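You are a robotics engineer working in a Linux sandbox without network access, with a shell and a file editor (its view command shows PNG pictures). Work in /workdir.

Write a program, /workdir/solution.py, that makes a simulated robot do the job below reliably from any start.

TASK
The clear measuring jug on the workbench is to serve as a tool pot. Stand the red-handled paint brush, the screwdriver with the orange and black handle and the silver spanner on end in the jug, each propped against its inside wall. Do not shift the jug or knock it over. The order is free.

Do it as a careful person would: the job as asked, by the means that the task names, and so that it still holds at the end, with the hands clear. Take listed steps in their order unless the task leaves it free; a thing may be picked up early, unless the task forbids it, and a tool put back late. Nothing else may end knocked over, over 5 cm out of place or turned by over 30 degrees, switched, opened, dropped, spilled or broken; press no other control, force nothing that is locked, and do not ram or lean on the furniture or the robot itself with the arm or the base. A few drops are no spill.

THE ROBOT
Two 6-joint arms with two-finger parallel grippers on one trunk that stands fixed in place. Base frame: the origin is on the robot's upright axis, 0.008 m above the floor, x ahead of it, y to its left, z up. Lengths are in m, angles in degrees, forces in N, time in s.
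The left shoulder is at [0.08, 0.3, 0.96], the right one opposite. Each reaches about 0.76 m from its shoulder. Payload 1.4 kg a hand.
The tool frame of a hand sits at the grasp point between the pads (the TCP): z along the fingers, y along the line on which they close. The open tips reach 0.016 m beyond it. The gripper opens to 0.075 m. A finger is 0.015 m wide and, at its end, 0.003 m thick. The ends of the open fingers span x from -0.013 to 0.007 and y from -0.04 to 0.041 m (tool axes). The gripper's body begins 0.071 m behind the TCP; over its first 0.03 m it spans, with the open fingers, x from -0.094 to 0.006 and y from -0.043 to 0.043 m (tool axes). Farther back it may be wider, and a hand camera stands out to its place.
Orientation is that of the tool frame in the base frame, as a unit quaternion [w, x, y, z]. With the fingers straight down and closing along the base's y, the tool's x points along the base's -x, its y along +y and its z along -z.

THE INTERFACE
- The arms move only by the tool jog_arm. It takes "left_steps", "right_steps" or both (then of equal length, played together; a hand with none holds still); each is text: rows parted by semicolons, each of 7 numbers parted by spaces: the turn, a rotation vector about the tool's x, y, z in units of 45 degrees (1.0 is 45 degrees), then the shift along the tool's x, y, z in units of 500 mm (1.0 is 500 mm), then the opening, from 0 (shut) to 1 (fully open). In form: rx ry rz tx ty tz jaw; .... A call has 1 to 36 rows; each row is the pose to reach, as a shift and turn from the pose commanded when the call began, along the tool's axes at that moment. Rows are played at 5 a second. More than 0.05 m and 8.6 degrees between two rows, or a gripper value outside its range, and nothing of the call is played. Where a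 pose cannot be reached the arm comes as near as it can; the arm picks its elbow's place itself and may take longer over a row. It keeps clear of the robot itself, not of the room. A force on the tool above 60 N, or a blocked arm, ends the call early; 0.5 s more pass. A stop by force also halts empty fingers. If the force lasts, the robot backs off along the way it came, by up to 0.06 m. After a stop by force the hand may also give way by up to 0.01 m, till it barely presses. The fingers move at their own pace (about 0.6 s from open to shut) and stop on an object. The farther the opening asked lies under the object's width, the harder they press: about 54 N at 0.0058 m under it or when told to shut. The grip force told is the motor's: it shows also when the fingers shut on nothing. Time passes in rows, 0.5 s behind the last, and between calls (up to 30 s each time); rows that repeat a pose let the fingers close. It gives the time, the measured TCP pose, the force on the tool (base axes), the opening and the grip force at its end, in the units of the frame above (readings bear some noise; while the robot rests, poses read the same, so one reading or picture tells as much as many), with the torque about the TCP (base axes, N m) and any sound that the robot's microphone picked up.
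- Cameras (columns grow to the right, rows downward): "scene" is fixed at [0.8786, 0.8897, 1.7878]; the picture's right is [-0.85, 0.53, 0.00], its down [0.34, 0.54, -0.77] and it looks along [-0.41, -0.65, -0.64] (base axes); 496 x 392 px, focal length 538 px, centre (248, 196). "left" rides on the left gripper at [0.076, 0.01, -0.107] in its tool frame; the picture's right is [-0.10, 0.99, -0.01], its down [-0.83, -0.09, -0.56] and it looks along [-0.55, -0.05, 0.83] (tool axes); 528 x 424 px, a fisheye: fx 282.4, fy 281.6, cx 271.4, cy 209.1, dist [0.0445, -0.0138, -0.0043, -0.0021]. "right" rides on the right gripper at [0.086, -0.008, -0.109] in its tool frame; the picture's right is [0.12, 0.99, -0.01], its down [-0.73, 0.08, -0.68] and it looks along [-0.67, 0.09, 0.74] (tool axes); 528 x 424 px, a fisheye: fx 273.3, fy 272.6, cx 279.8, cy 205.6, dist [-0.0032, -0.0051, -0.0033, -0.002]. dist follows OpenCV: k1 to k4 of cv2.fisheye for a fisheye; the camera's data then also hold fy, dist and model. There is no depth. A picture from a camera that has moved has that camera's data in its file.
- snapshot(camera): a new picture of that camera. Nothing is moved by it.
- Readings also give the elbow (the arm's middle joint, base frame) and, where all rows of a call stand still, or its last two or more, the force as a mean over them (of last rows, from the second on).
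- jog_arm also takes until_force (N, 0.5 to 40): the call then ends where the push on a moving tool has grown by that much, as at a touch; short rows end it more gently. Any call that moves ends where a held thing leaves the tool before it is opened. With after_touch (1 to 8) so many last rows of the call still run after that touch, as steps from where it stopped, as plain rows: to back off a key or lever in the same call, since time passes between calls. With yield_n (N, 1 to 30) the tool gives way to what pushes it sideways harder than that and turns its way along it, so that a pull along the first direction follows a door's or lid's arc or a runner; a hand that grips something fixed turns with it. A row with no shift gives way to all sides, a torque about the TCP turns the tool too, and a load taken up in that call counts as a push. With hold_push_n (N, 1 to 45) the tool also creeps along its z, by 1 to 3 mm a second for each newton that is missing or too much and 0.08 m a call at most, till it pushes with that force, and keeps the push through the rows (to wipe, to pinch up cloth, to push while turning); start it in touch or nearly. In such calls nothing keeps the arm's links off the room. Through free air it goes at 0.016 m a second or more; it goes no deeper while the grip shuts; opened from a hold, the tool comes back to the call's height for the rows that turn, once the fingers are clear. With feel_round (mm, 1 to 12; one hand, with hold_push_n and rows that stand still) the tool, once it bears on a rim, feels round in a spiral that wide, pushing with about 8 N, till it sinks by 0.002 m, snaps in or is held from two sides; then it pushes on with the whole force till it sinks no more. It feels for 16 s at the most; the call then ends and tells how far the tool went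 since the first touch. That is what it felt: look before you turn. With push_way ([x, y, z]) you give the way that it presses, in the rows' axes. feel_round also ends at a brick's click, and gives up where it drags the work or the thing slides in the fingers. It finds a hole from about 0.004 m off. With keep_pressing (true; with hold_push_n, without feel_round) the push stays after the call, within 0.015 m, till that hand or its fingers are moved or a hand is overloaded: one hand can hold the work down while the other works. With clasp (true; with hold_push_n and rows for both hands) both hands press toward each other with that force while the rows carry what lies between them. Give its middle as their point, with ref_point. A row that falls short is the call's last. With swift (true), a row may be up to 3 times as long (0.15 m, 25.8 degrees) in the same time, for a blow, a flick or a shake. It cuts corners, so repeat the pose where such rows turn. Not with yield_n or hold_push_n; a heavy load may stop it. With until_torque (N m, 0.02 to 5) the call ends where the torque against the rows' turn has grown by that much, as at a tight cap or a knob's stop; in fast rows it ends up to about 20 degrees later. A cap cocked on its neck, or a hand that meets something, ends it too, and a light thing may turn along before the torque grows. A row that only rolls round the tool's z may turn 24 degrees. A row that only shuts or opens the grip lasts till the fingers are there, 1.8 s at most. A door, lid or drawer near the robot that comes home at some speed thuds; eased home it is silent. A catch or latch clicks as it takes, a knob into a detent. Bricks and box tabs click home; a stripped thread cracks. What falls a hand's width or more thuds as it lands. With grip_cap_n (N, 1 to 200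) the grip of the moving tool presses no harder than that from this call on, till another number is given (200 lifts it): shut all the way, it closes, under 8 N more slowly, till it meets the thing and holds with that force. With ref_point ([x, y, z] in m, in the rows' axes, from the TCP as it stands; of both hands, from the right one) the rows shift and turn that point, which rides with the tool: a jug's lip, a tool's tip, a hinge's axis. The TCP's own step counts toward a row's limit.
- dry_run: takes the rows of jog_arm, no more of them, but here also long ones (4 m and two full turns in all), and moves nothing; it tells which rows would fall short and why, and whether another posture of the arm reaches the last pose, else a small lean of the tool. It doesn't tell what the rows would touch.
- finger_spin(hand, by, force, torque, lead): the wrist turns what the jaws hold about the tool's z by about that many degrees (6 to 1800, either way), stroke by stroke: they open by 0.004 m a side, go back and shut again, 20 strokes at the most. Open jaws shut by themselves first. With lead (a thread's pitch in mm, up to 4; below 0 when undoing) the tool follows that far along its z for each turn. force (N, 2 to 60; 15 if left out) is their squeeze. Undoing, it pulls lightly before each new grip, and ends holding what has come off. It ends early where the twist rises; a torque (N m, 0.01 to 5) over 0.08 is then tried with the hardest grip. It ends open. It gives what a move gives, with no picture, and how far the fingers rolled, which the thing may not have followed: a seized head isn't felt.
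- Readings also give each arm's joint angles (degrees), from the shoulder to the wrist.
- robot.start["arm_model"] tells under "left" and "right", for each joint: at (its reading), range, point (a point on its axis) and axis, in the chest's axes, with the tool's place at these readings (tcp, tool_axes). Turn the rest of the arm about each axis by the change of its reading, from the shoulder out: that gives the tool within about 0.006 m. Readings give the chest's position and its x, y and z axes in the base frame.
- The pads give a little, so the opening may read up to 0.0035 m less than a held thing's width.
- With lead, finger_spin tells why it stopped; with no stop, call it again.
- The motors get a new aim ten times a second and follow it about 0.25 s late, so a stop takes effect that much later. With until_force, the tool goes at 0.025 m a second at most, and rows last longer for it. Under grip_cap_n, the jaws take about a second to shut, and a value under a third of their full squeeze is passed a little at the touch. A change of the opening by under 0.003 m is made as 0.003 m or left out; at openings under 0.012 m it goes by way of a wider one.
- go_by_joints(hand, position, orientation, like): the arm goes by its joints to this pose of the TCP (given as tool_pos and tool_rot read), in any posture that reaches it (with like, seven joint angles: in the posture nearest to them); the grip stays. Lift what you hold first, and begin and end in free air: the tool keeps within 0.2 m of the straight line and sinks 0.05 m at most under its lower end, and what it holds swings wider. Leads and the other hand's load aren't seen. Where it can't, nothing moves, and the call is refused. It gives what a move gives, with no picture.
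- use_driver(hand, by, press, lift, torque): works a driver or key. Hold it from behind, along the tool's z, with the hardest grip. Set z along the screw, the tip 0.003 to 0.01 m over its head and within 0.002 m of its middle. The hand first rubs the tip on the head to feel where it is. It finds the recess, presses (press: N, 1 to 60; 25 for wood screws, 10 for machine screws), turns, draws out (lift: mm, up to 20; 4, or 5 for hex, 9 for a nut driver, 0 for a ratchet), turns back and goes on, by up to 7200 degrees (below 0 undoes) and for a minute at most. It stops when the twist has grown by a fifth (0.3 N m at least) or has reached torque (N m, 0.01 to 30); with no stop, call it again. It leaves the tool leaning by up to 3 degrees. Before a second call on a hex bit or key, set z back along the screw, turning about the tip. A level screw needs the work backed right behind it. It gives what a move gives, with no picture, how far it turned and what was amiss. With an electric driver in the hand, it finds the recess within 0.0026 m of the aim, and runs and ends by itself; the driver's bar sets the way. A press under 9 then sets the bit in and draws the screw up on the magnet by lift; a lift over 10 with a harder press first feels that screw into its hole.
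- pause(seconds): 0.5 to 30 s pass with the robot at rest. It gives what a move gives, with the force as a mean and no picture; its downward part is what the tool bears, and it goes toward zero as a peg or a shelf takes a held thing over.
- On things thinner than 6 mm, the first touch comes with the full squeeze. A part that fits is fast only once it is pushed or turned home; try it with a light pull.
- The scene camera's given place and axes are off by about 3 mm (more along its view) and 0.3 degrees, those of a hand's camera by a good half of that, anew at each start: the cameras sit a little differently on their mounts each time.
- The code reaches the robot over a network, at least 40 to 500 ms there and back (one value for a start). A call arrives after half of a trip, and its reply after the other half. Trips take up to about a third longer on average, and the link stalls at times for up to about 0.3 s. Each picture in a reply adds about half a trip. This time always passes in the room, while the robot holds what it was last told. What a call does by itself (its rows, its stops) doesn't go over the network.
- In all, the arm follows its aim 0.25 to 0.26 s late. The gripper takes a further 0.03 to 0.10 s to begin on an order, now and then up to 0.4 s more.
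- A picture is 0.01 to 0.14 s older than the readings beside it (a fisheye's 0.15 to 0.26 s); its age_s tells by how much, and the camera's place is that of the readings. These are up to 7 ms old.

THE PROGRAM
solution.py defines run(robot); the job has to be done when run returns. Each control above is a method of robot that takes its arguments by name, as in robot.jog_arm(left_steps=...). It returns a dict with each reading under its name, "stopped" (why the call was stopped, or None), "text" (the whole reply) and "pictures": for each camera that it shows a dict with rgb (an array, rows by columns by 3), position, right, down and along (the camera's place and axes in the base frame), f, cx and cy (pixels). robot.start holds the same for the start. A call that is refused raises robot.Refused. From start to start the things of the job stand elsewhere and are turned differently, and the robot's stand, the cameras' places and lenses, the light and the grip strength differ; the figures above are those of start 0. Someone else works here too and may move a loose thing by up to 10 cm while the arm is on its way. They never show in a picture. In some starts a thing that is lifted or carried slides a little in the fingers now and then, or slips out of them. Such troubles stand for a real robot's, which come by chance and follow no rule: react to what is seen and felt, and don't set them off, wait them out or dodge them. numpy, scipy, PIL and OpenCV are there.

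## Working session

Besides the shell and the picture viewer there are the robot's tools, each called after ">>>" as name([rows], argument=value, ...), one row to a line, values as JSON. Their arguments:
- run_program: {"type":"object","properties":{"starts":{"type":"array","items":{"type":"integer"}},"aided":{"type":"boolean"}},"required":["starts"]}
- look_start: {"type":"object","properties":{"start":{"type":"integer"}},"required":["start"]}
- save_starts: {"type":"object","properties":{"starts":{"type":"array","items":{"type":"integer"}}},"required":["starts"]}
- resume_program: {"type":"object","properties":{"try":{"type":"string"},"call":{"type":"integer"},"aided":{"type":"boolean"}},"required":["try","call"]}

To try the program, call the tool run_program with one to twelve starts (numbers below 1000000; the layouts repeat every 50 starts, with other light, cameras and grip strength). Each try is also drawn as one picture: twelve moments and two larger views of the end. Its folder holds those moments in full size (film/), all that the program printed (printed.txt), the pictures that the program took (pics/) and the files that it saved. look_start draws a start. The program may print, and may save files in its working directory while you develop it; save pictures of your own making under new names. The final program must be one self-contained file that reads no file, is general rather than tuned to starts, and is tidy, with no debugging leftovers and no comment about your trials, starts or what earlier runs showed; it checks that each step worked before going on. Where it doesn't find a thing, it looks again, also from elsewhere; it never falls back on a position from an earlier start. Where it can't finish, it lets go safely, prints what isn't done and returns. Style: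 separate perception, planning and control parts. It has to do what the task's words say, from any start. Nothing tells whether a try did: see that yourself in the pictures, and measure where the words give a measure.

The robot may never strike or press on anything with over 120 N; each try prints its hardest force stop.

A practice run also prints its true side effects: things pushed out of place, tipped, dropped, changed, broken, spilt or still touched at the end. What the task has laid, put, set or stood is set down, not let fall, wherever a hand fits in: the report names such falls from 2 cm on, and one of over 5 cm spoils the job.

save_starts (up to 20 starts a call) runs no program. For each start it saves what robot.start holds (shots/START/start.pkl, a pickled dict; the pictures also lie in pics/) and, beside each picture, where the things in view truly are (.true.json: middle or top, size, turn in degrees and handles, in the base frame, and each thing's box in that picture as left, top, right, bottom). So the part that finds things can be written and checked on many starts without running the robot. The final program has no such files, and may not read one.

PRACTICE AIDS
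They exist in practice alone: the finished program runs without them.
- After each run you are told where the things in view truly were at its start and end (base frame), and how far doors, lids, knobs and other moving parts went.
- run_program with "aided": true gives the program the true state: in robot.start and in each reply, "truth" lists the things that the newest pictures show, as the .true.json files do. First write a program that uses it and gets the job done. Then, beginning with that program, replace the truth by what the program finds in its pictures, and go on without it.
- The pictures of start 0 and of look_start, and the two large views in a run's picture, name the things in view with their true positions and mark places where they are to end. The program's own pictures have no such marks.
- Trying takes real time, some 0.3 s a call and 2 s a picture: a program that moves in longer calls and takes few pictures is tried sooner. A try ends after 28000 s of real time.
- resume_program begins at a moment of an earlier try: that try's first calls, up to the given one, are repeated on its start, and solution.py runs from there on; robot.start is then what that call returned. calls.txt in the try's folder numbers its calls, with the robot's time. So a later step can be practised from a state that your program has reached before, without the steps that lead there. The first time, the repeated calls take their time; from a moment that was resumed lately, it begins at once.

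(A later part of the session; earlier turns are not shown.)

```bash
cd /workdir; cat > dump.py <<'E'
import pickle,json,glob,sys,os
import numpy as np
np.set_printoptions(precision=3,suppress=True)
def truth(s):
    T={}
    for c in ['left','right','scene']:
        for t in json.load(open(f'shots/{s}/pics/000_{c}.true.json'))['things']:
            T[t['name']]=t
    return T
if __name__=='__main__':
  names=set()
  for s in sorted(map(int,os.listdir('shots'))):
    d=pickle.load(open(f'shots/{s}/start.pkl','rb'))
    T=truth(s); names|=set(T)
    print(s,d['pictures']['scene']['position'],d['pictures']['scene']['along'],d['pictures']['scene']['f'],d['left_tool_pos'],d['right_tool_pos'])
    for n in T:
        if any(k in n for k in['jug','brush','screwdriver','spanner']):
            t=T[n];print('   ',n,t['centre'],t.get('size'),t.get('yaw'),t.get('tilt'),t.get('foot_top_z'),t.get('handles'))
  print(names)
E
python3 dump.py
python3 -c "
from PIL import Image
for k in range(2):
  W=Image.new('RGB',(496*4,392*3))
  for i in range(12):
    W.paste(Image.open(f'shots/{i+12*k}/pics/000_scene.png'),(496*(i%4),392*(i//4)))
  W.save(f'pics/m{k}.png')
"
```

```text
0 [0.879 0.89  1.788] [-0.407 -0.653 -0.638] 538.5 [0.3973, 0.3004, 0.8855] [0.3059, -0.2984, 0.8845]
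    paint brush [0.533, -0.199, 0.86] [0.22, 0.051, 0.017] -105.0 0 [0.851, 0.868] [[0.55, -0.137, 0.859]]
    measuring jug [0.491, 0.026, 0.924] [0.173, 0.12, 0.145] -90.0 0 [0.851, 0.996] [[0.492, -0.055, 0.931]]
    cross screwdriver [0.434, -0.258, 0.867] [0.204, 0.034, 0.031] 83.0 0 [0.851, 0.882] [[0.427, -0.314, 0.866]]
    spanner [0.47, 0.278, 0.855] [0.174, 0.03, 0.009] 68.0 1 [0.85, 0.861] [[0.471, 0.278, 0.855]]
1 [ 1.041 -0.296  1.637] [-0.663  0.317 -0.678] 403.0 [0.3966, 0.3, 0.8857] [0.3969, -0.3031, 0.8846]
    paint brush [0.59, -0.159, 0.871] [0.22, 0.051, 0.017] -100.0 0 [0.863, 0.88] [[0.601, -0.096, 0.871]]
    measuring jug [0.487, 0.106, 0.936] [0.173, 0.12, 0.145] 178.0 0 [0.863, 1.008] [[0.406, 0.109, 0.943]]
    cross screwdriver [0.457, -0.257, 0.878] [0.204, 0.034, 0.031] -101.0 0 [0.863, 0.894] [[0.468, -0.201, 0.878]]
    spanner [0.526, 0.275, 0.867] [0.174, 0.03, 0.009] -143.0 1 [0.861, 0.872] [[0.525, 0.275, 0.867]]
2 [0.965 0.058 1.801] [-0.623 -0.11  -0.775] 508.7 [0.3982, 0.3007, 0.8851] [0.3068, -0.3011, 0.8844]
    paint brush [0.554, -0.225, 0.871] [0.22, 0.051, 0.017] 134.0 0 [0.863, 0.88] [[0.599, -0.271, 0.871]]
    measuring jug [0.424, 0.073, 0.936] [0.173, 0.12, 0.145] 118.0 0 [0.863, 1.008] [[0.386, 0.144, 0.943]]
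    cross screwdriver [0.422, -0.174, 0.878] [0.204, 0.034, 0.031] -101.0 0 [0.863, 0.894] [[0.433, -0.119, 0.878]]
    spanner [0.44, 0.236, 0.867] [0.174, 0.03, 0.009] -169.0 1 [0.861, 0.872] [[0.44, 0.236, 0.867]]
3 [ 1.03  -0.007  1.819] [-0.566 -0.022 -0.824] 538.5 [0.3957, 0.2981, 0.8852] [0.395, -0.3032, 0.8842]
    paint brush [0.683, -0.218, 0.86] [0.22, 0.051, 0.017] 93.0 0 [0.851, 0.868] [[0.686, -0.282, 0.859]]
    measuring jug [0.641, 0.039, 0.924] [0.173, 0.12, 0.145] -45.0 0 [0.851, 0.996] [[0.698, -0.018, 0.931]]
    cross screwdriver [0.543, -0.182, 0.867] [0.204, 0.034, 0.031] 43.0 0 [0.851, 0.882] [[0.502, -0.221, 0.866]]
    spanner [0.559, 0.238, 0.855] [0.174, 0.03, 0.009] -43.0 1 [0.85, 0.861] [[0.559, 0.237, 0.855]]
4 [ 0.901 -1.001  1.908] [-0.384  0.646 -0.66 ] 538.5 [0.3976, 0.3008, 0.8857] [0.2766, -0.5796, 0.8883]
    paint brush [0.473, -0.322, 0.872] [0.22, 0.051, 0.017] -99.0 0 [0.864, 0.88] [[0.483, -0.259, 0.871]]
    measuring jug [0.467, -0.014, 0.936] [0.173, 0.12, 0.145] 49.0 0 [0.864, 1.009] [[0.52, 0.046, 0.944]]
    cross screwdriver [0.383, -0.22, 0.879] [0.204, 0.034, 0.031] 74.0 0 [0.864, 0.895] [[0.367, -0.274, 0.879]]
    spanner [0.478, 0.22, 0.868] [0.174, 0.03, 0.009] -59.0 1 [0.862, 0.873] [[0.478, 0.219, 0.868]]
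5 [ 0.896 -0.67   1.716] [-0.456  0.536 -0.711] 411.4 [0.3982, 0.2991, 0.8864] [0.2696, -0.5891, 0.8841]
    paint brush [0.54, -0.341, 0.859] [0.22, 0.051, 0.017] 90.0 0 [0.85, 0.867] [[0.54, -0.406, 0.858]]
    measuring jug [0.46, -0.037, 0.923] [0.173, 0.12, 0.145] -142.0 0 [0.85, 0.995] [[0.397, -0.086, 0.93]]
    cross screwdriver [0.459, -0.266, 0.866] [0.204, 0.034, 0.031] -91.0 0 [0.85, 0.881] [[0.461, -0.21, 0.865]]
    spanner [0.496, 0.136, 0.854] [0.174, 0.03, 0.009] 155.0 1 [0.848, 0.859] [[0.496, 0.137, 0.854]]
6 [0.848 0.613 1.555] [-0.416 -0.678 -0.606] 463.7 [0.3937, 0.3009, 0.8918] [0.3986, -0.3036, 0.8861]
    paint brush [0.59, -0.276, 0.874] [0.22, 0.051, 0.017] 106.0 0 [0.866, 0.882] [[0.608, -0.338, 0.873]]
    measuring jug [0.519, 0.062, 0.938] [0.173, 0.12, 0.145] -69.0 0 [0.866, 1.011] [[0.548, -0.013, 0.946]]
    cross screwdriver [0.458, -0.214, 0.881] [0.204, 0.034, 0.031] 135.0 0 [0.866, 0.897] [[0.498, -0.254, 0.881]]
    spanner [0.51, 0.247, 0.87] [0.174, 0.03, 0.009] -164.0 1 [0.864, 0.875] [[0.509, 0.248, 0.87]]
7 [ 0.182 -0.714  1.841] [ 0.14   0.53  -0.836] 354.4 [0.3967, 0.3003, 0.8856] [0.2797, -0.5818, 0.8876]
    paint brush [0.483, -0.317, 0.865] [0.22, 0.051, 0.017] 93.0 0 [0.856, 0.873] [[0.486, -0.381, 0.864]]
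    measuring jug [0.437, 0.022, 0.929] [0.173, 0.12, 0.145] -70.0 0 [0.856, 1.001] [[0.464, -0.054, 0.936]]
    cross screwdriver [0.34, -0.305, 0.872] [0.204, 0.034, 0.031] -87.0 0 [0.856, 0.887] [[0.337, -0.249, 0.871]]
    spanner [0.409, 0.232, 0.86] [0.174, 0.03, 0.009] -106.0 1 [0.855, 0.866] [[0.408, 0.232, 0.86]]
8 [ 0.705 -0.626  1.824] [-0.294  0.489 -0.821] 387.4 [0.3968, 0.3026, 0.8859] [0.2735, -0.5812, 0.8864]
    paint brush [0.504, -0.357, 0.865] [0.22, 0.051, 0.017] 99.0 0 [0.856, 0.873] [[0.514, -0.421, 0.864]]
    measuring jug [0.44, -0.02, 0.929] [0.173, 0.12, 0.145] -156.0 0 [0.856, 1.001] [[0.366, -0.053, 0.936]]
    cross screwdriver [0.394, -0.216, 0.872] [0.204, 0.034, 0.031] 111.0 0 [0.856, 0.887] [[0.414, -0.269, 0.871]]
    spanner [0.504, 0.179, 0.86] [0.174, 0.03, 0.009] 107.0 1 [0.855, 0.866] [[0.504, 0.18, 0.86]]
9 [ 0.766 -0.381  1.791] [-0.4    0.365 -0.841] 433.4 [0.394, 0.2996, 0.8909] [0.3981, -0.3018, 0.8855]
    paint brush [0.488, -0.234, 0.872] [0.22, 0.051, 0.017] 79.0 0 [0.863, 0.88] [[0.477, -0.297, 0.871]]
    measuring jug [0.498, 0.01, 0.936] [0.173, 0.12, 0.145] 70.0 0 [0.863, 1.008] [[0.526, 0.086, 0.943]]
    cross screwdriver [0.336, -0.186, 0.879] [0.204, 0.034, 0.031] -98.0 0 [0.863, 0.894] [[0.343, -0.13, 0.878]]
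    spanner [0.477, 0.245, 0.867] [0.174, 0.03, 0.009] 16.0 1 [0.862, 0.873] [[0.478, 0.245, 0.867]]
    wire brush [0.74, -0.338, 0.883] [0.266, 0.03, 0.04] -91.0 0 [0.863, 0.904] [[0.74, -0.262, 0.896]]
10 [0.582 0.743 1.647] [-0.235 -0.692 -0.682] 445.4 [0.3926, 0.2994, 0.8899] [0.3996, -0.2997, 0.8865]
    paint brush [0.552, -0.242, 0.874] [0.22, 0.051, 0.017] -71.0 0 [0.866, 0.882] [[0.531, -0.181, 0.873]]
    measuring jug [0.491, 0.043, 0.938] [0.173, 0.12, 0.145] 8.0 0 [0.866, 1.011] [[0.571, 0.054, 0.945]]
    cross screwdriver [0.435, -0.139, 0.881] [0.204, 0.034, 0.031] -89.0 0 [0.866, 0.896] [[0.434, -0.082, 0.881]]
    spanner [0.448, 0.321, 0.869] [0.174, 0.03, 0.009] -41.0 1 [0.864, 0.875] [[0.448, 0.32, 0.869]]
11 [0.881 0.259 1.79 ] [-0.513 -0.29  -0.808] 513.1 [0.3058, 0.2998, 0.8852] [0.3062, -0.2985, 0.8845]
    paint brush [0.473, -0.296, 0.876] [0.22, 0.051, 0.017] -89.0 0 [0.868, 0.884] [[0.472, -0.232, 0.875]]
    measuring jug [0.5, 0.024, 0.94] [0.173, 0.12, 0.145] -25.0 0 [0.868, 1.013] [[0.573, -0.01, 0.947]]
    cross screwdriver [0.406, -0.236, 0.883] [0.204, 0.034, 0.031] 87.0 0 [0.868, 0.898] [[0.402, -0.293, 0.882]]
    spanner [0.502, 0.22, 0.871] [0.174, 0.03, 0.009] -92.0 1 [0.866, 0.877] [[0.501, 0.219, 0.871]]
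12 [0.905 0.049 1.815] [-0.595 -0.059 -0.802] 538.5 [0.3988, 0.3005, 0.8852] [0.3955, -0.2995, 0.8843]
    paint brush [0.49, -0.21, 0.86] [0.22, 0.051, 0.017] 120.0 0 [0.851, 0.868] [[0.522, -0.266, 0.859]]
    measuring jug [0.474, 0.022, 0.924] [0.173, 0.12, 0.145] -70.0 0 [0.851, 0.996] [[0.502, -0.053, 0.931]]
    cross screwdriver [0.336, -0.23, 0.867] [0.204, 0.034, 0.031] -102.0 0 [0.851, 0.882] [[0.347, -0.175, 0.866]]
    spanner [0.472, 0.277, 0.855] [0.174, 0.03, 0.009] -116.0 1 [0.85, 0.861] [[0.471, 0.277, 0.855]]
    wire brush [0.753, -0.335, 0.871] [0.266, 0.03, 0.04] -83.0 0 [0.851, 0.892] [[0.745, -0.26, 0.884]]
13 [0.395 0.631 1.808] [-0.037 -0.552 -0.833] 414.4 [0.3965, 0.3031, 0.8858] [0.3975, -0.2987, 0.885]
    paint brush [0.573, -0.227, 0.862] [0.22, 0.051, 0.017] 103.0 0 [0.854, 0.87] [[0.587, -0.29, 0.861]]
    measuring jug [0.471, 0.058, 0.926] [0.173, 0.12, 0.145] -18.0 0 [0.854, 0.999] [[0.548, 0.034, 0.933]]
    cross screwdriver [0.428, -0.26, 0.869] [0.204, 0.034, 0.031] -102.0 0 [0.854, 0.884] [[0.44, -0.204, 0.868]]
    spanner [0.448, 0.329, 0.857] [0.174, 0.03, 0.009] -73.0 1 [0.852, 0.863] [[0.448, 0.328, 0.857]]
14 [ 0.81  -0.249  1.826] [-0.427  0.264 -0.865] 460.0 [0.397, 0.3006, 0.8864] [0.3987, -0.2995, 0.8859]
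    paint brush [0.491, -0.197, 0.874] [0.22, 0.051, 0.017] -115.0 0 [0.865, 0.882] [[0.518, -0.138, 0.873]]
    measuring jug [0.531, 0.077, 0.938] [0.173, 0.12, 0.145] 175.0 0 [0.865, 1.01] [[0.451, 0.083, 0.945]]
    cross screwdriver [0.368, -0.204, 0.881] [0.204, 0.034, 0.031] 84.0 0 [0.865, 0.896] [[0.362, -0.261, 0.88]]
    spanner [0.558, 0.241, 0.869] [0.174, 0.03, 0.009] 62.0 1 [0.864, 0.875] [[0.558, 0.241, 0.869]]
    wire brush [0.785, -0.31, 0.885] [0.266, 0.03, 0.04] -84.0 0 [0.865, 0.905] [[0.777, -0.235, 0.898]]
15 [ 0.88  -0.2    1.789] [-0.542  0.223 -0.81 ] 443.4 [0.3969, 0.2988, 0.8858] [0.3065, -0.3023, 0.8845]
    paint brush [0.507, -0.25, 0.863] [0.22, 0.051, 0.017] -96.0 0 [0.854, 0.871] [[0.514, -0.186, 0.862]]
    measuring jug [0.45, 0.094, 0.927] [0.173, 0.12, 0.145] -173.0 0 [0.854, 0.999] [[0.37, 0.084, 0.934]]
    cross screwdriver [0.379, -0.256, 0.87] [0.204, 0.034, 0.031] -112.0 0 [0.854, 0.885] [[0.401, -0.204, 0.869]]
    spanner [0.52, 0.25, 0.858] [0.174, 0.03, 0.009] 160.0 1 [0.853, 0.864] [[0.52, 0.251, 0.858]]
    wire brush [0.736, -0.322, 0.874] [0.266, 0.03, 0.04] -113.0 0 [0.854, 0.894] [[0.765, -0.252, 0.887]]
16 [ 0.99  -0.314  1.772] [-0.551  0.282 -0.785] 389.9 [0.3059, 0.2996, 0.8857] [0.3965, -0.3001, 0.8853]
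    paint brush [0.569, -0.286, 0.871] [0.22, 0.051, 0.017] 61.0 0 [0.863, 0.879] [[0.538, -0.342, 0.87]]
    measuring jug [0.474, 0.038, 0.935] [0.173, 0.12, 0.145] 116.0 0 [0.863, 1.008] [[0.439, 0.11, 0.942]]
    cross screwdriver [0.456, -0.175, 0.878] [0.204, 0.034, 0.031] -110.0 0 [0.863, 0.893] [[0.476, -0.122, 0.878]]
    spanner [0.48, 0.235, 0.866] [0.174, 0.03, 0.009] -20.0 1 [0.861, 0.872] [[0.48, 0.234, 0.866]]
    wire brush [0.839, -0.239, 0.883] [0.266, 0.03, 0.04] -86.0 0 [0.863, 0.903] [[0.834, -0.163, 0.896]]
17 [ 0.871 -0.431  1.698] [-0.497  0.425 -0.756] 393.0 [0.3953, 0.2978, 0.8886] [0.3973, -0.2989, 0.8843]
    paint brush [0.541, -0.224, 0.859] [0.22, 0.051, 0.017] 95.0 0 [0.851, 0.868] [[0.547, -0.288, 0.858]]
    measuring jug [0.464, 0.011, 0.923] [0.173, 0.12, 0.145] -101.0 0 [0.851, 0.996] [[0.45, -0.068, 0.931]]
    cross screwdriver [0.456, -0.217, 0.866] [0.204, 0.034, 0.031] -69.0 0 [0.851, 0.882] [[0.436, -0.164, 0.866]]
    spanner [0.51, 0.188, 0.855] [0.174, 0.03, 0.009] -48.0 1 [0.849, 0.86] [[0.51, 0.187, 0.855]]
    wire brush [0.797, -0.289, 0.871] [0.266, 0.03, 0.04] -91.0 0 [0.851, 0.891] [[0.798, -0.213, 0.884]]
18 [0.902 0.475 1.528] [-0.586 -0.548 -0.597] 474.0 [0.3977, 0.3009, 0.8851] [0.3061, -0.3028, 0.8846]
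    paint brush [0.529, -0.141, 0.862] [0.22, 0.051, 0.017] 73.0 0 [0.854, 0.87] [[0.511, -0.203, 0.861]]
    measuring jug [0.519, 0.047, 0.926] [0.173, 0.12, 0.145] 0.0 0 [0.854, 0.999] [[0.6, 0.047, 0.933]]
    cross screwdriver [0.402, -0.272, 0.869] [0.204, 0.034, 0.031] -81.0 0 [0.854, 0.884] [[0.393, -0.216, 0.869]]
    spanner [0.507, 0.202, 0.857] [0.174, 0.03, 0.009] -42.0 1 [0.852, 0.863] [[0.507, 0.201, 0.857]]
19 [0.81  0.626 1.575] [-0.454 -0.616 -0.644] 458.1 [0.399, 0.3025, 0.8857] [0.398, -0.3008, 0.8842]
    paint brush [0.557, -0.147, 0.864] [0.22, 0.051, 0.017] 72.0 0 [0.855, 0.872] [[0.537, -0.208, 0.863]]
    measuring jug [0.514, 0.076, 0.928] [0.173, 0.12, 0.145] -177.0 0 [0.855, 1.0] [[0.433, 0.072, 0.935]]
    cross screwdriver [0.446, -0.224, 0.871] [0.204, 0.034, 0.031] 98.0 0 [0.855, 0.886] [[0.454, -0.28, 0.87]]
    spanner [0.496, 0.3, 0.859] [0.174, 0.03, 0.009] -126.0 1 [0.854, 0.865] [[0.495, 0.3, 0.859]]
20 [ 0.812 -0.608  1.544] [-0.477  0.644 -0.599] 405.1 [0.3968, 0.3029, 0.8848] [0.3027, -0.2979, 0.8843]
    paint brush [0.522, -0.152, 0.864] [0.22, 0.051, 0.017] -96.0 0 [0.856, 0.873] [[0.528, -0.088, 0.863]]
    measuring jug [0.457, 0.062, 0.928] [0.173, 0.12, 0.145] -15.0 0 [0.856, 1.001] [[0.535, 0.041, 0.936]]
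    cross screwdriver [0.388, -0.261, 0.871] [0.204, 0.034, 0.031] -99.0 0 [0.856, 0.887] [[0.397, -0.205, 0.871]]
    spanner [0.435, 0.255, 0.86] [0.174, 0.03, 0.009] -80.0 1 [0.854, 0.865] [[0.434, 0.254, 0.86]]
21 [ 0.784 -0.642  1.611] [-0.279  0.693 -0.665] 375.9 [0.3975, 0.3007, 0.8852] [0.3964, -0.3008, 0.8844]
    paint brush [0.664, -0.179, 0.864] [0.22, 0.051, 0.017] -82.0 0 [0.856, 0.873] [[0.655, -0.116, 0.863]]
    measuring jug [0.536, 0.122, 0.928] [0.173, 0.12, 0.145] -122.0 0 [0.856, 1.001] [[0.493, 0.054, 0.936]]
    cross screwdriver [0.537, -0.232, 0.871] [0.204, 0.034, 0.031] -42.0 0 [0.856, 0.887] [[0.495, -0.194, 0.871]]
    spanner [0.656, 0.284, 0.86] [0.174, 0.03, 0.009] -78.0 1 [0.854, 0.865] [[0.655, 0.283, 0.86]]
22 [0.67  0.716 1.582] [-0.278 -0.697 -0.661] 424.8 [0.3976, 0.3032, 0.8861] [0.3933, -0.3017, 0.8844]
    paint brush [0.587, -0.14, 0.873] [0.22, 0.051, 0.017] 91.0 0 [0.864, 0.881] [[0.587, -0.204, 0.872]]
    measuring jug [0.555, 0.097, 0.937] [0.173, 0.12, 0.145] 5.0 0 [0.864, 1.009] [[0.635, 0.103, 0.944]]
    cross screwdriver [0.488, -0.255, 0.88] [0.204, 0.034, 0.031] -81.0 0 [0.864, 0.895] [[0.479, -0.199, 0.879]]
    spanner [0.566, 0.334, 0.868] [0.174, 0.03, 0.009] -6.0 1 [0.863, 0.874] [[0.567, 0.334, 0.868]]
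23 [-0.09  -0.488  1.842] [ 0.477  0.349 -0.806] 387.3 [0.3985, 0.3013, 0.8933] [0.2775, -0.5781, 0.8861]
    paint brush [0.523, -0.364, 0.876] [0.22, 0.051, 0.017] 115.0 0 [0.868, 0.884] [[0.55, -0.422, 0.875]]
    measuring jug [0.566, -0.034, 0.94] [0.173, 0.12, 0.145] -91.0 0 [0.868, 1.013] [[0.564, -0.115, 0.948]]
    cross screwdriver [0.462, -0.202, 0.883] [0.204, 0.034, 0.031] -8.0 0 [0.868, 0.899] [[0.406, -0.194, 0.883]]
    spanner [0.512, 0.162, 0.872] [0.174, 0.03, 0.009] -156.0 1 [0.866, 0.877] [[0.512, 0.162, 0.872]]
24 [0.854 0.444 1.744] [-0.42 -0.48 -0.77] 466.8 [0.3972, 0.3004, 0.8852] [0.3062, -0.3001, 0.8841]
    paint brush [0.598, -0.244, 0.873] [0.22, 0.051, 0.017] -90.0 0 [0.864, 0.881] [[0.598, -0.18, 0.872]]
    measuring jug [0.439, 0.066, 0.937] [0.173, 0.12, 0.145] 71.0 0 [0.864, 1.009] [[0.466, 0.142, 0.944]]
    cross screwdriver [0.402, -0.253, 0.88] [0.204, 0.034, 0.031] -60.0 0 [0.864, 0.895] [[0.374, -0.204, 0.879]]
    spanner [0.498, 0.278, 0.868] [0.174, 0.03, 0.009] 27.0 1 [0.862, 0.873] [[0.499, 0.278, 0.868]]
25 [0.735 0.574 1.664] [-0.335 -0.588 -0.736] 490.6 [0.398, 0.3024, 0.8867] [0.3977, -0.2991, 0.8853]
    paint brush [0.572, -0.26, 0.865] [0.22, 0.051, 0.017] 88.0 0 [0.857, 0.873] [[0.57, -0.324, 0.864]]
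    measuring jug [0.478, 0.09, 0.929] [0.173, 0.12, 0.145] -83.0 0 [0.857, 1.002] [[0.487, 0.011, 0.936]]
    cross screwdriver [0.41, -0.192, 0.872] [0.204, 0.034, 0.031] -117.0 0 [0.857, 0.887] [[0.435, -0.142, 0.871]]
    spanner [0.441, 0.274, 0.86] [0.174, 0.03, 0.009] -173.0 1 [0.855, 0.866] [[0.44, 0.274, 0.86]]
26 [0.124 0.566 1.839] [ 0.287 -0.441 -0.851] 446.7 [0.3968, 0.2975, 0.8847] [0.3972, -0.2998, 0.8842]
    paint brush [0.608, -0.123, 0.859] [0.22, 0.051, 0.017] 86.0 0 [0.85, 0.867] [[0.603, -0.187, 0.858]]
    measuring jug [0.5, 0.135, 0.923] [0.173, 0.12, 0.145] -89.0 0 [0.85, 0.995] [[0.501, 0.054, 0.93]]
    cross screwdriver [0.465, -0.171, 0.866] [0.204, 0.034, 0.031] -77.0 0 [0.85, 0.881] [[0.452, -0.116, 0.865]]
    spanner [0.51, 0.448, 0.854] [0.174, 0.03, 0.009] -31.0 1 [0.849, 0.86] [[0.51, 0.447, 0.854]]
27 [0.237 0.585 1.704] [ 0.278 -0.606 -0.746] 429.1 [0.3983, 0.2998, 0.8844] [0.3988, -0.2987, 0.884]
    paint brush [0.639, -0.272, 0.862] [0.22, 0.051, 0.017] 83.0 0 [0.853, 0.87] [[0.631, -0.336, 0.861]]
    measuring jug [0.624, 0.001, 0.926] [0.173, 0.12, 0.145] 176.0 0 [0.853, 0.998] [[0.544, 0.006, 0.933]]
    cross screwdriver [0.551, -0.187, 0.869] [0.204, 0.034, 0.031] 57.0 0 [0.853, 0.884] [[0.52, -0.235, 0.868]]
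    spanner [0.639, 0.23, 0.857] [0.174, 0.03, 0.009] -113.0 1 [0.852, 0.863] [[0.638, 0.229, 0.857]]
28 [ 1.029 -0.214  1.742] [-0.616  0.217 -0.757] 424.3 [0.3933, 0.2998, 0.8898] [0.3987, -0.2975, 0.885]
    paint brush [0.601, -0.236, 0.87] [0.22, 0.051, 0.017] -83.0 0 [0.862, 0.879] [[0.593, -0.172, 0.87]]
    measuring jug [0.525, 0.063, 0.935] [0.173, 0.12, 0.145] -1.0 0 [0.862, 1.007] [[0.605, 0.061, 0.942]]
    cross screwdriver [0.476, -0.152, 0.877] [0.204, 0.034, 0.031] 68.0 0 [0.862, 0.893] [[0.455, -0.204, 0.877]]
    spanner [0.474, 0.258, 0.866] [0.174, 0.03, 0.009] -73.0 1 [0.86, 0.871] [[0.474, 0.257, 0.866]]
29 [ 1.077 -0.781  1.872] [-0.47   0.551 -0.689] 538.5 [0.3972, 0.3012, 0.8855] [0.397, -0.2972, 0.8845]
    paint brush [0.615, -0.249, 0.868] [0.22, 0.051, 0.017] -92.0 0 [0.86, 0.877] [[0.617, -0.185, 0.867]]
    measuring jug [0.588, 0.004, 0.932] [0.173, 0.12, 0.145] 33.0 0 [0.86, 1.005] [[0.655, 0.048, 0.94]]
    cross screwdriver [0.476, -0.216, 0.875] [0.204, 0.034, 0.031] -84.0 0 [0.86, 0.891] [[0.47, -0.16, 0.875]]
    spanner [0.56, 0.22, 0.864] [0.174, 0.03, 0.009] 158.0 1 [0.858, 0.869] [[0.559, 0.221, 0.864]]
30 [1.015 0.43  1.51 ] [-0.672 -0.489 -0.556] 472.7 [0.3968, 0.3007, 0.8855] [0.3969, -0.3031, 0.8844]
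    paint brush [0.58, -0.117, 0.864] [0.22, 0.051, 0.017] -103.0 0 [0.856, 0.872] [[0.594, -0.055, 0.863]]
    measuring jug [0.479, 0.094, 0.928] [0.173, 0.12, 0.145] 174.0 0 [0.856, 1.001] [[0.399, 0.102, 0.935]]
    cross screwdriver [0.423, -0.162, 0.871] [0.204, 0.034, 0.031] -92.0 0 [0.856, 0.886] [[0.425, -0.106, 0.871]]
    spanner [0.508, 0.255, 0.859] [0.174, 0.03, 0.009] 45.0 1 [0.854, 0.865] [[0.509, 0.255, 0.859]]
31 [0.71  0.769 2.027] [-0.221 -0.563 -0.797] 538.5 [0.3977, 0.2995, 0.8849] [0.3964, -0.2967, 0.884]
    paint brush [0.585, -0.255, 0.863] [0.22, 0.051, 0.017] 87.0 0 [0.854, 0.871] [[0.581, -0.319, 0.862]]
    measuring jug [0.569, 0.007, 0.927] [0.173, 0.12, 0.145] -103.0 0 [0.854, 0.999] [[0.551, -0.071, 0.934]]
    cross screwdriver [0.472, -0.27, 0.87] [0.204, 0.034, 0.031] -94.0 0 [0.854, 0.885] [[0.475, -0.213, 0.869]]
    spanner [0.518, 0.267, 0.858] [0.174, 0.03, 0.009] -129.0 1 [0.853, 0.864] [[0.517, 0.266, 0.858]]
32 [0.62  0.756 1.661] [-0.287 -0.729 -0.621] 538.5 [0.238, 0.4615, 1.0343] [0.3057, -0.3022, 0.8843]
    paint brush [0.512, -0.212, 0.877] [0.22, 0.051, 0.017] -62.0 0 [0.868, 0.885] [[0.482, -0.155, 0.876]]
    measuring jug [0.428, 0.017, 0.941] [0.173, 0.12, 0.145] -157.0 0 [0.868, 1.013] [[0.354, -0.014, 0.948]]
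    cross screwdriver [0.405, -0.269, 0.884] [0.204, 0.034, 0.031] -60.0 0 [0.868, 0.899] [[0.377, -0.22, 0.883]]
    spanner [0.41, 0.203, 0.872] [0.174, 0.03, 0.009] -170.0 1 [0.867, 0.878] [[0.41, 0.204, 0.872]]
33 [ 0.524 -0.797  1.555] [-0.143  0.8   -0.583] 436.5 [0.398, 0.299, 0.8854] [0.3072, -0.3003, 0.8846]
    paint brush [0.539, -0.261, 0.859] [0.22, 0.051, 0.017] -106.0 0 [0.851, 0.868] [[0.556, -0.199, 0.859]]
    measuring jug [0.477, 0.023, 0.924] [0.173, 0.12, 0.145] 76.0 0 [0.851, 0.996] [[0.497, 0.101, 0.931]]
    cross screwdriver [0.419, -0.233, 0.866] [0.204, 0.034, 0.031] 56.0 0 [0.851, 0.882] [[0.387, -0.28, 0.866]]
    spanner [0.454, 0.254, 0.855] [0.174, 0.03, 0.009] 152.0 1 [0.849, 0.86] [[0.454, 0.255, 0.855]]
34 [0.967 0.067 1.753] [-0.606 -0.15  -0.781] 533.9 [0.3954, 0.2999, 0.8935] [0.3986, -0.301, 0.8845]
    paint brush [0.571, -0.218, 0.861] [0.22, 0.051, 0.017] -86.0 0 [0.853, 0.869] [[0.567, -0.154, 0.86]]
    measuring jug [0.508, -0.007, 0.925] [0.173, 0.12, 0.145] -157.0 0 [0.853, 0.998] [[0.434, -0.038, 0.932]]
    cross screwdriver [0.472, -0.285, 0.868] [0.204, 0.034, 0.031] 70.0 0 [0.853, 0.883] [[0.453, -0.338, 0.868]]
    spanner [0.498, 0.161, 0.856] [0.174, 0.03, 0.009] -28.0 1 [0.851, 0.862] [[0.498, 0.161, 0.856]]
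    wire brush [0.799, -0.365, 0.873] [0.266, 0.03, 0.04] -98.0 0 [0.853, 0.893] [[0.809, -0.29, 0.886]]
35 [ 0.894 -0.489  1.656] [-0.494  0.491 -0.717] 399.0 [0.3937, 0.3001, 0.8911] [0.3985, -0.2992, 0.8858]
    paint brush [0.568, -0.183, 0.874] [0.22, 0.051, 0.017] -102.0 0 [0.866, 0.883] [[0.581, -0.12, 0.874]]
    measuring jug [0.541, 0.056, 0.939] [0.173, 0.12, 0.145] -180.0 0 [0.866, 1.011] [[0.46, 0.055, 0.946]]
    cross screwdriver [0.458, -0.138, 0.881] [0.204, 0.034, 0.031] 115.0 0 [0.866, 0.897] [[0.482, -0.189, 0.881]]
    spanner [0.502, 0.26, 0.87] [0.174, 0.03, 0.009] -130.0 1 [0.864, 0.875] [[0.501, 0.26, 0.87]]
36 [0.663 0.626 1.622] [-0.233 -0.716 -0.658] 441.5 [0.3941, 0.303, 0.8896] [0.232, -0.6059, 0.8855]
    paint brush [0.56, -0.399, 0.861] [0.22, 0.051, 0.017] 112.0 0 [0.853, 0.869] [[0.584, -0.459, 0.86]]
    measuring jug [0.535, -0.124, 0.925] [0.173, 0.12, 0.145] -139.0 0 [0.853, 0.998] [[0.475, -0.177, 0.932]]
    cross screwdriver [0.402, -0.405, 0.868] [0.204, 0.034, 0.031] -93.0 0 [0.853, 0.883] [[0.405, -0.348, 0.867]]
    spanner [0.583, 0.127, 0.856] [0.174, 0.03, 0.009] -74.0 1 [0.851, 0.862] [[0.582, 0.126, 0.856]]
37 [ 0.96  -0.173  1.757] [-0.59   0.211 -0.779] 472.4 [0.398, 0.2968, 0.8849] [0.3061, -0.2991, 0.8841]
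    paint brush [0.494, -0.223, 0.872] [0.22, 0.051, 0.017] -70.0 0 [0.864, 0.881] [[0.471, -0.163, 0.871]]
    measuring jug [0.52, 0.043, 0.936] [0.173, 0.12, 0.145] 85.0 0 [0.864, 1.009] [[0.528, 0.123, 0.944]]
    cross screwdriver [0.386, -0.172, 0.879] [0.204, 0.034, 0.031] 104.0 0 [0.864, 0.895] [[0.4, -0.227, 0.879]]
    spanner [0.538, 0.264, 0.868] [0.174, 0.03, 0.009] -171.0 1 [0.862, 0.873] [[0.537, 0.264, 0.868]]
38 [ 0.928 -0.115  1.791] [-0.599  0.133 -0.79 ] 510.1 [0.3932, 0.3004, 0.8874] [0.397, -0.3031, 0.8849]
    paint brush [0.5, -0.239, 0.868] [0.22, 0.051, 0.017] 82.0 0 [0.86, 0.876] [[0.491, -0.303, 0.867]]
    measuring jug [0.47, 0.069, 0.932] [0.173, 0.12, 0.145] 153.0 0 [0.86, 1.005] [[0.398, 0.105, 0.94]]
    cross screwdriver [0.398, -0.177, 0.875] [0.204, 0.034, 0.031] -115.0 0 [0.86, 0.891] [[0.421, -0.125, 0.875]]
    spanner [0.515, 0.249, 0.864] [0.174, 0.03, 0.009] 63.0 1 [0.858, 0.869] [[0.516, 0.249, 0.864]]
    wire brush [0.758, -0.308, 0.88] [0.266, 0.03, 0.04] -97.0 0 [0.86, 0.9] [[0.768, -0.233, 0.893]]
39 [0.566 0.648 1.709] [-0.139 -0.622 -0.77 ] 442.1 [0.3942, 0.2993, 0.8882] [0.397, -0.2991, 0.8843]
    paint brush [0.669, -0.158, 0.863] [0.22, 0.051, 0.017] 123.0 0 [0.855, 0.871] [[0.704, -0.212, 0.862]]
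    measuring jug [0.575, 0.053, 0.927] [0.173, 0.12, 0.145] -10.0 0 [0.855, 1.0] [[0.655, 0.039, 0.934]]
    cross screwdriver [0.532, -0.238, 0.87] [0.204, 0.034, 0.031] 85.0 0 [0.855, 0.885] [[0.527, -0.294, 0.869]]
    spanner [0.495, 0.283, 0.858] [0.174, 0.03, 0.009] 69.0 1 [0.853, 0.864] [[0.496, 0.284, 0.858]]
{'wire brush', 'middle started screw', 'right started screw', 'paint brush', 'measuring jug', 'bench battery charger', 'driver trigger', 'dark steel offcut', 'middle workbench drawer', 'right workbench drawer', 'pine block', 'spanner', 'bench charger plug', 'cross screwdriver', 'thick screw', 'driver battery pack', 'cordless driver', 'left started screw', 'sponge', 'sanding block', 'driver chuck', 'steel plate', 'driver pack gauge button'}
```

View /workdir/pics/m0.png

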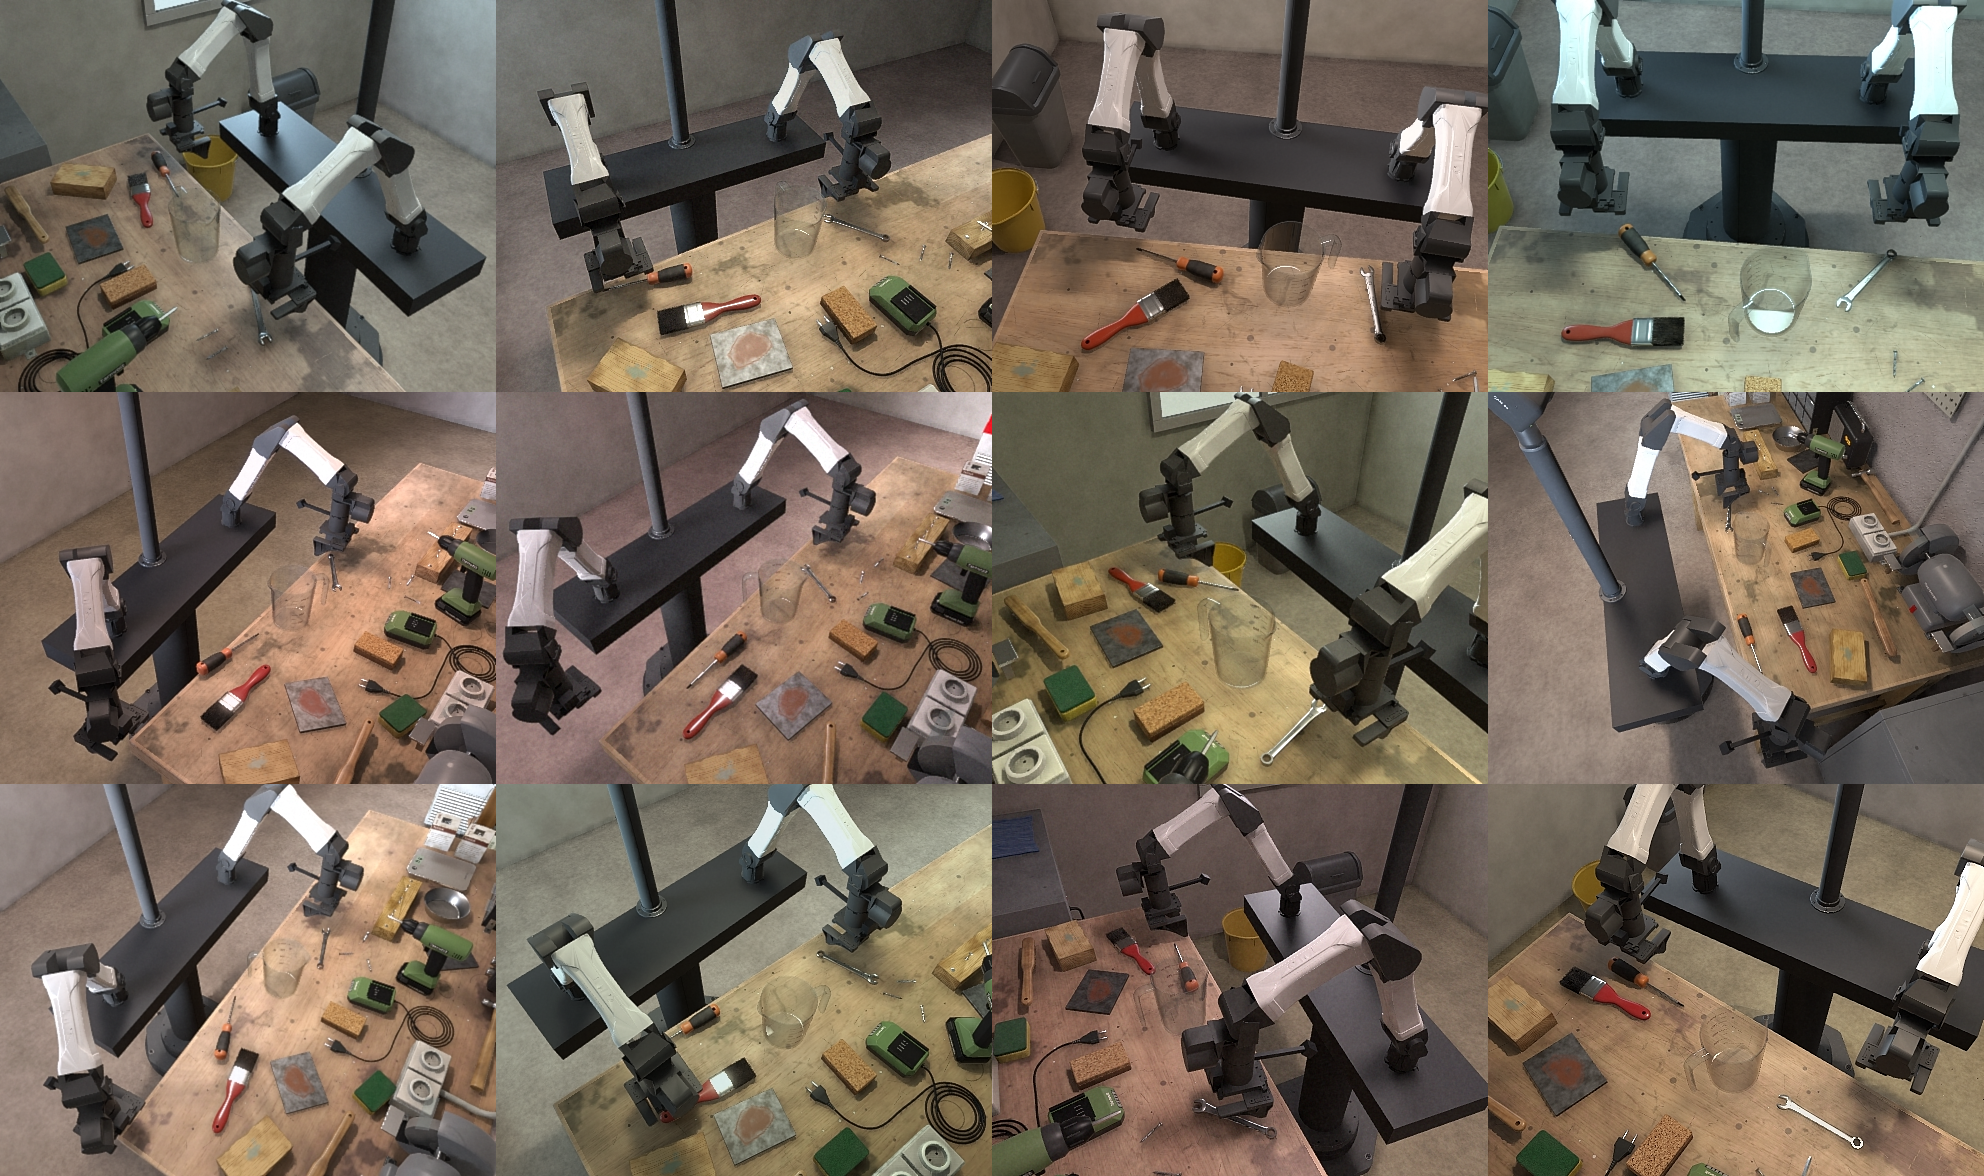

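View /workdir/pics/m1.png

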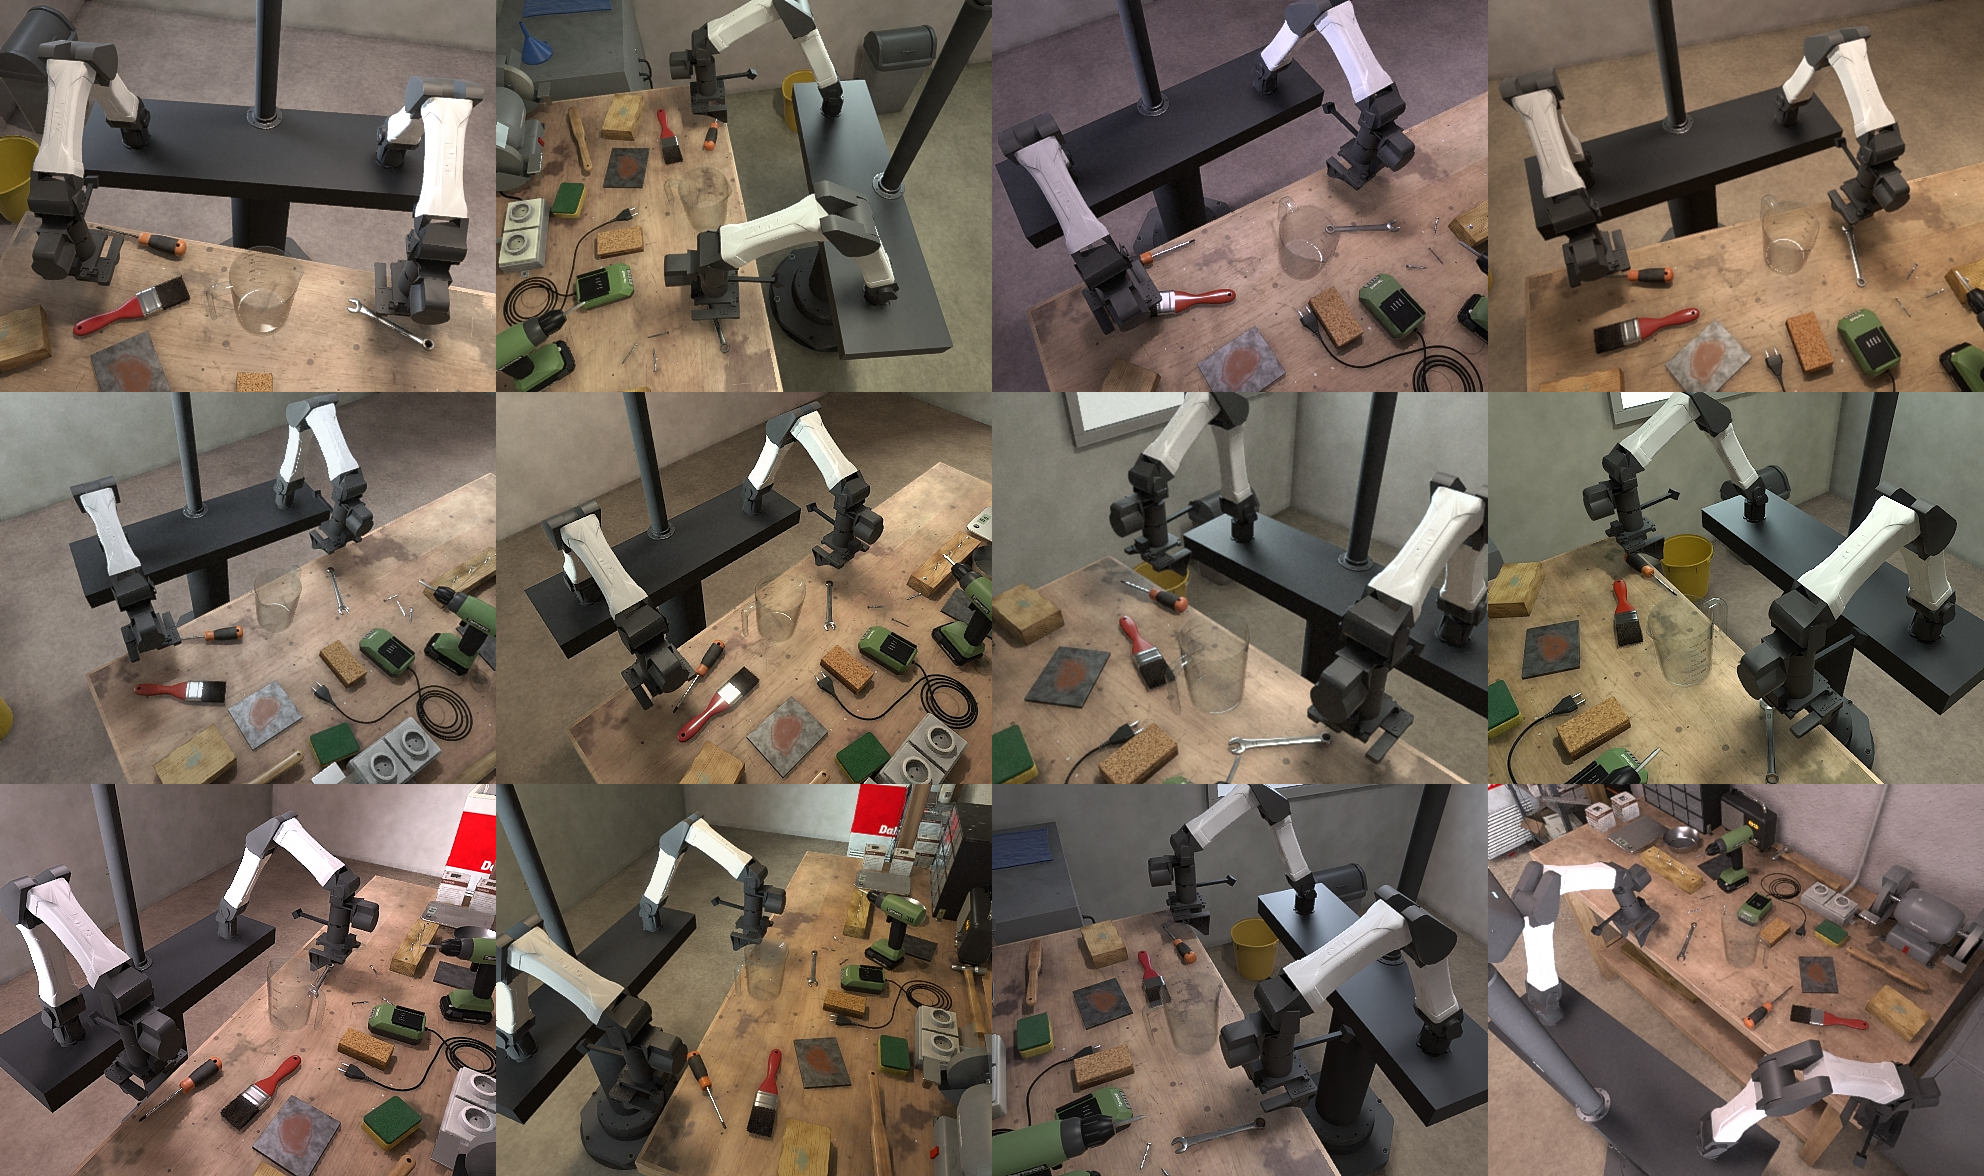

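```bash
cd /workdir; which gcc cc g++ clang; python3 --version; python3 -c "
import pkgutil; print(sorted(m.name for m in pkgutil.iter_modules() if 'site-packages' in str(m.module_finder) or 'dist-packages' in str(m.module_finder)))"
cat shots/0/pics/000_left.true.json | head -c 1500; echo
cat > solution.py <<'E'
import numpy as np, pickle, time
from scipy.spatial.transform import Rotation as Rot
LOG=[]
def q2R(q): return Rot.from_quat([q[1],q[2],q[3],q[0]]).as_matrix()
DOWN=np.diag([-1.,1,-1])
def rot(ax,deg): return Rot.from_euler(ax,deg,degrees=True).as_matrix()
class Arm:
    def __init__(s,robot,h):
        s.r=robot;s.h=h;s.p=np.array(robot.start[h+'_tool_pos']);s.R=q2R(robot.start[h+'_tool_rot']);s.jaw=1
    def go(s,p,R,**kw):
        p=np.array(p,float)
        d=s.R.T@(p-s.p); w=Rot.from_matrix(s.R.T@R).as_rotvec(degrees=True)
        n=int(max(np.linalg.norm(d)/0.03,np.linalg.norm(w)/7))+1
        rows=';'.join(' '.join('%.5f'%v for v in [*(w*k/n/45),*(d*k/n/.5),s.jaw]) for k in list(range(1,n+1))+[n])
        t=time.time()
        o=s.r.jog_arm(**{s.h+'_steps':rows},**kw)
        s.p=p;s.R=R
        print(s.h,'cmd',p,'err',np.round(np.array(o[s.h+'_tool_pos'])-p,4),Rot.from_matrix(q2R(o[s.h+'_tool_rot'])@R.T).as_rotvec(degrees=True).round(1),list(o['pictures']),time.time()-t)
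        LOG.append(o)
        return o
def run(robot):
    L,R=Arm(robot,'left'),Arm(robot,'right')
    def snap(*cs):
        for c in cs:
            o=robot.snapshot(camera=c);LOG.append(o)
        return o
    o=L.go(L.p+[0,0,.2],DOWN); print(o['text']); print({k:v for k,v in o.items() if k not in('pictures','text')})
    R.go(R.p+[0,0,.2],DOWN)
    o=snap('scene','left','right');print(o['text']);print(o.keys())
    print(robot.dry_run(left_steps='0 0 0 0 0 -0.6 1')['text'])
    L.go([.42,.25,1.07],rot('z',-40)@DOWN)
    R.go([.42,-.2,1.07],rot('z',40)@DOWN)
    snap('scene','left','right')
    L.go([.40,.13,1.10],rot('z',-80)@rot('y',-50)@DOWN)
    R.go([.40,-.1,1.1],rot('z',0)@rot('y',-45)@DOWN)
    snap('scene','left','right')
    R.jaw=0.3
    R.go([.45,-.1,1.12],rot('z',0)@rot('y',-90)@DOWN)
    snap('scene','left','right')
    R.go([.45,-.1,1.12],rot('x',90)@rot('y',-90)@DOWN)
    snap('scene','left','right')
    pickle.dump(LOG,open('log.pkl','wb'))
E
```

```text
Python 3.13.15
['OpenGL', 'PIL', 'absl', 'etils', 'fsspec', 'glfw', 'importlib_resources', 'mujoco', 'numpy', 'scipy', 'typing_extensions', 'zipp']
{"time_s": 0.0, "things": [{"name": "paint brush", "centre": [0.533, -0.199, 0.86], "size": [0.22, 0.051, 0.017], "yaw": -105.0, "tilt": 0, "foot_top_z": [0.851, 0.868], "handles": [[0.55, -0.137, 0.859]], "box": [-52, 260, 9, 313]}, {"name": "measuring jug", "centre": [0.491, 0.026, 0.924], "size": [0.173, 0.12, 0.145], "yaw": -90.0, "tilt": 0, "foot_top_z": [0.851, 0.996], "handles": [[0.492, -0.055, 0.931]], "box": [-55, 232, 116, 464]}, {"name": "cross screwdriver", "centre": [0.434, -0.258, 0.867], "size": [0.204, 0.034, 0.031], "yaw": 83.0, "tilt": 0, "foot_top_z": [0.851, 0.882], "handles": [[0.427, -0.314, 0.866]]}, {"name": "spanner", "centre": [0.47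, 0.278, 0.855], "size": [0.174, 0.03, 0.009], "yaw": 68.0, "tilt": 1, "foot_top_z": [0.85, 0.861], "handles": [[0.471, 0.278, 0.855]], "box": [126, 231, 352, 308]}, {"name": "thick screw", "centre": [0.595, 0.274, 0.854], "size": [0.05, 0.01, 0.008], "yaw": -2.0, "tilt": 3, "foot_top_z": [0.849, 0.86], "box": [249, 339, 259, 360]}, {"name": "thick screw", "centre": [0.599, 0.322, 0.854], "size": [0.05, 0.01, 0.008], "yaw": 2.0, "tilt": 3, "foot_top_z": [0.849, 0.86]}, {"name": "middle workbench drawer", "centre": [0.636, 0.307, 0.711], "handles": [[0.376, 0.296, 0.736]], "moves": "slides", "axis": [-1.0, -0.04, 0.0], "now": 0.0, "shut_open": [0.0, 0.515]}, {"name": "right started screw", "centre": [0.644, 0.498, 0.908], "moves": "slides", "axis": [0.0, 0.0, -1.0], "now": 0.0, "shut_open": [0.0, 0.022], "box": [442, 380, which: no gcc in (/usr/local/sbin:/usr/local/bin:/usr/sbin:/usr/bin:/sbin:/bin)
which: no cc in (/usr/local/sbin:/usr/local/bin:/usr/sbin:/usr/bin:/sbin:/bin)
which: no g++ in (/usr/local/sbin:/usr/local/bin:/usr/sbin:/usr/bin:/sbin:/bin)
which: no clang in (/usr/local/sbin:/usr/local/bin:/usr/sbin:/usr/bin:/sbin:/bin)
```

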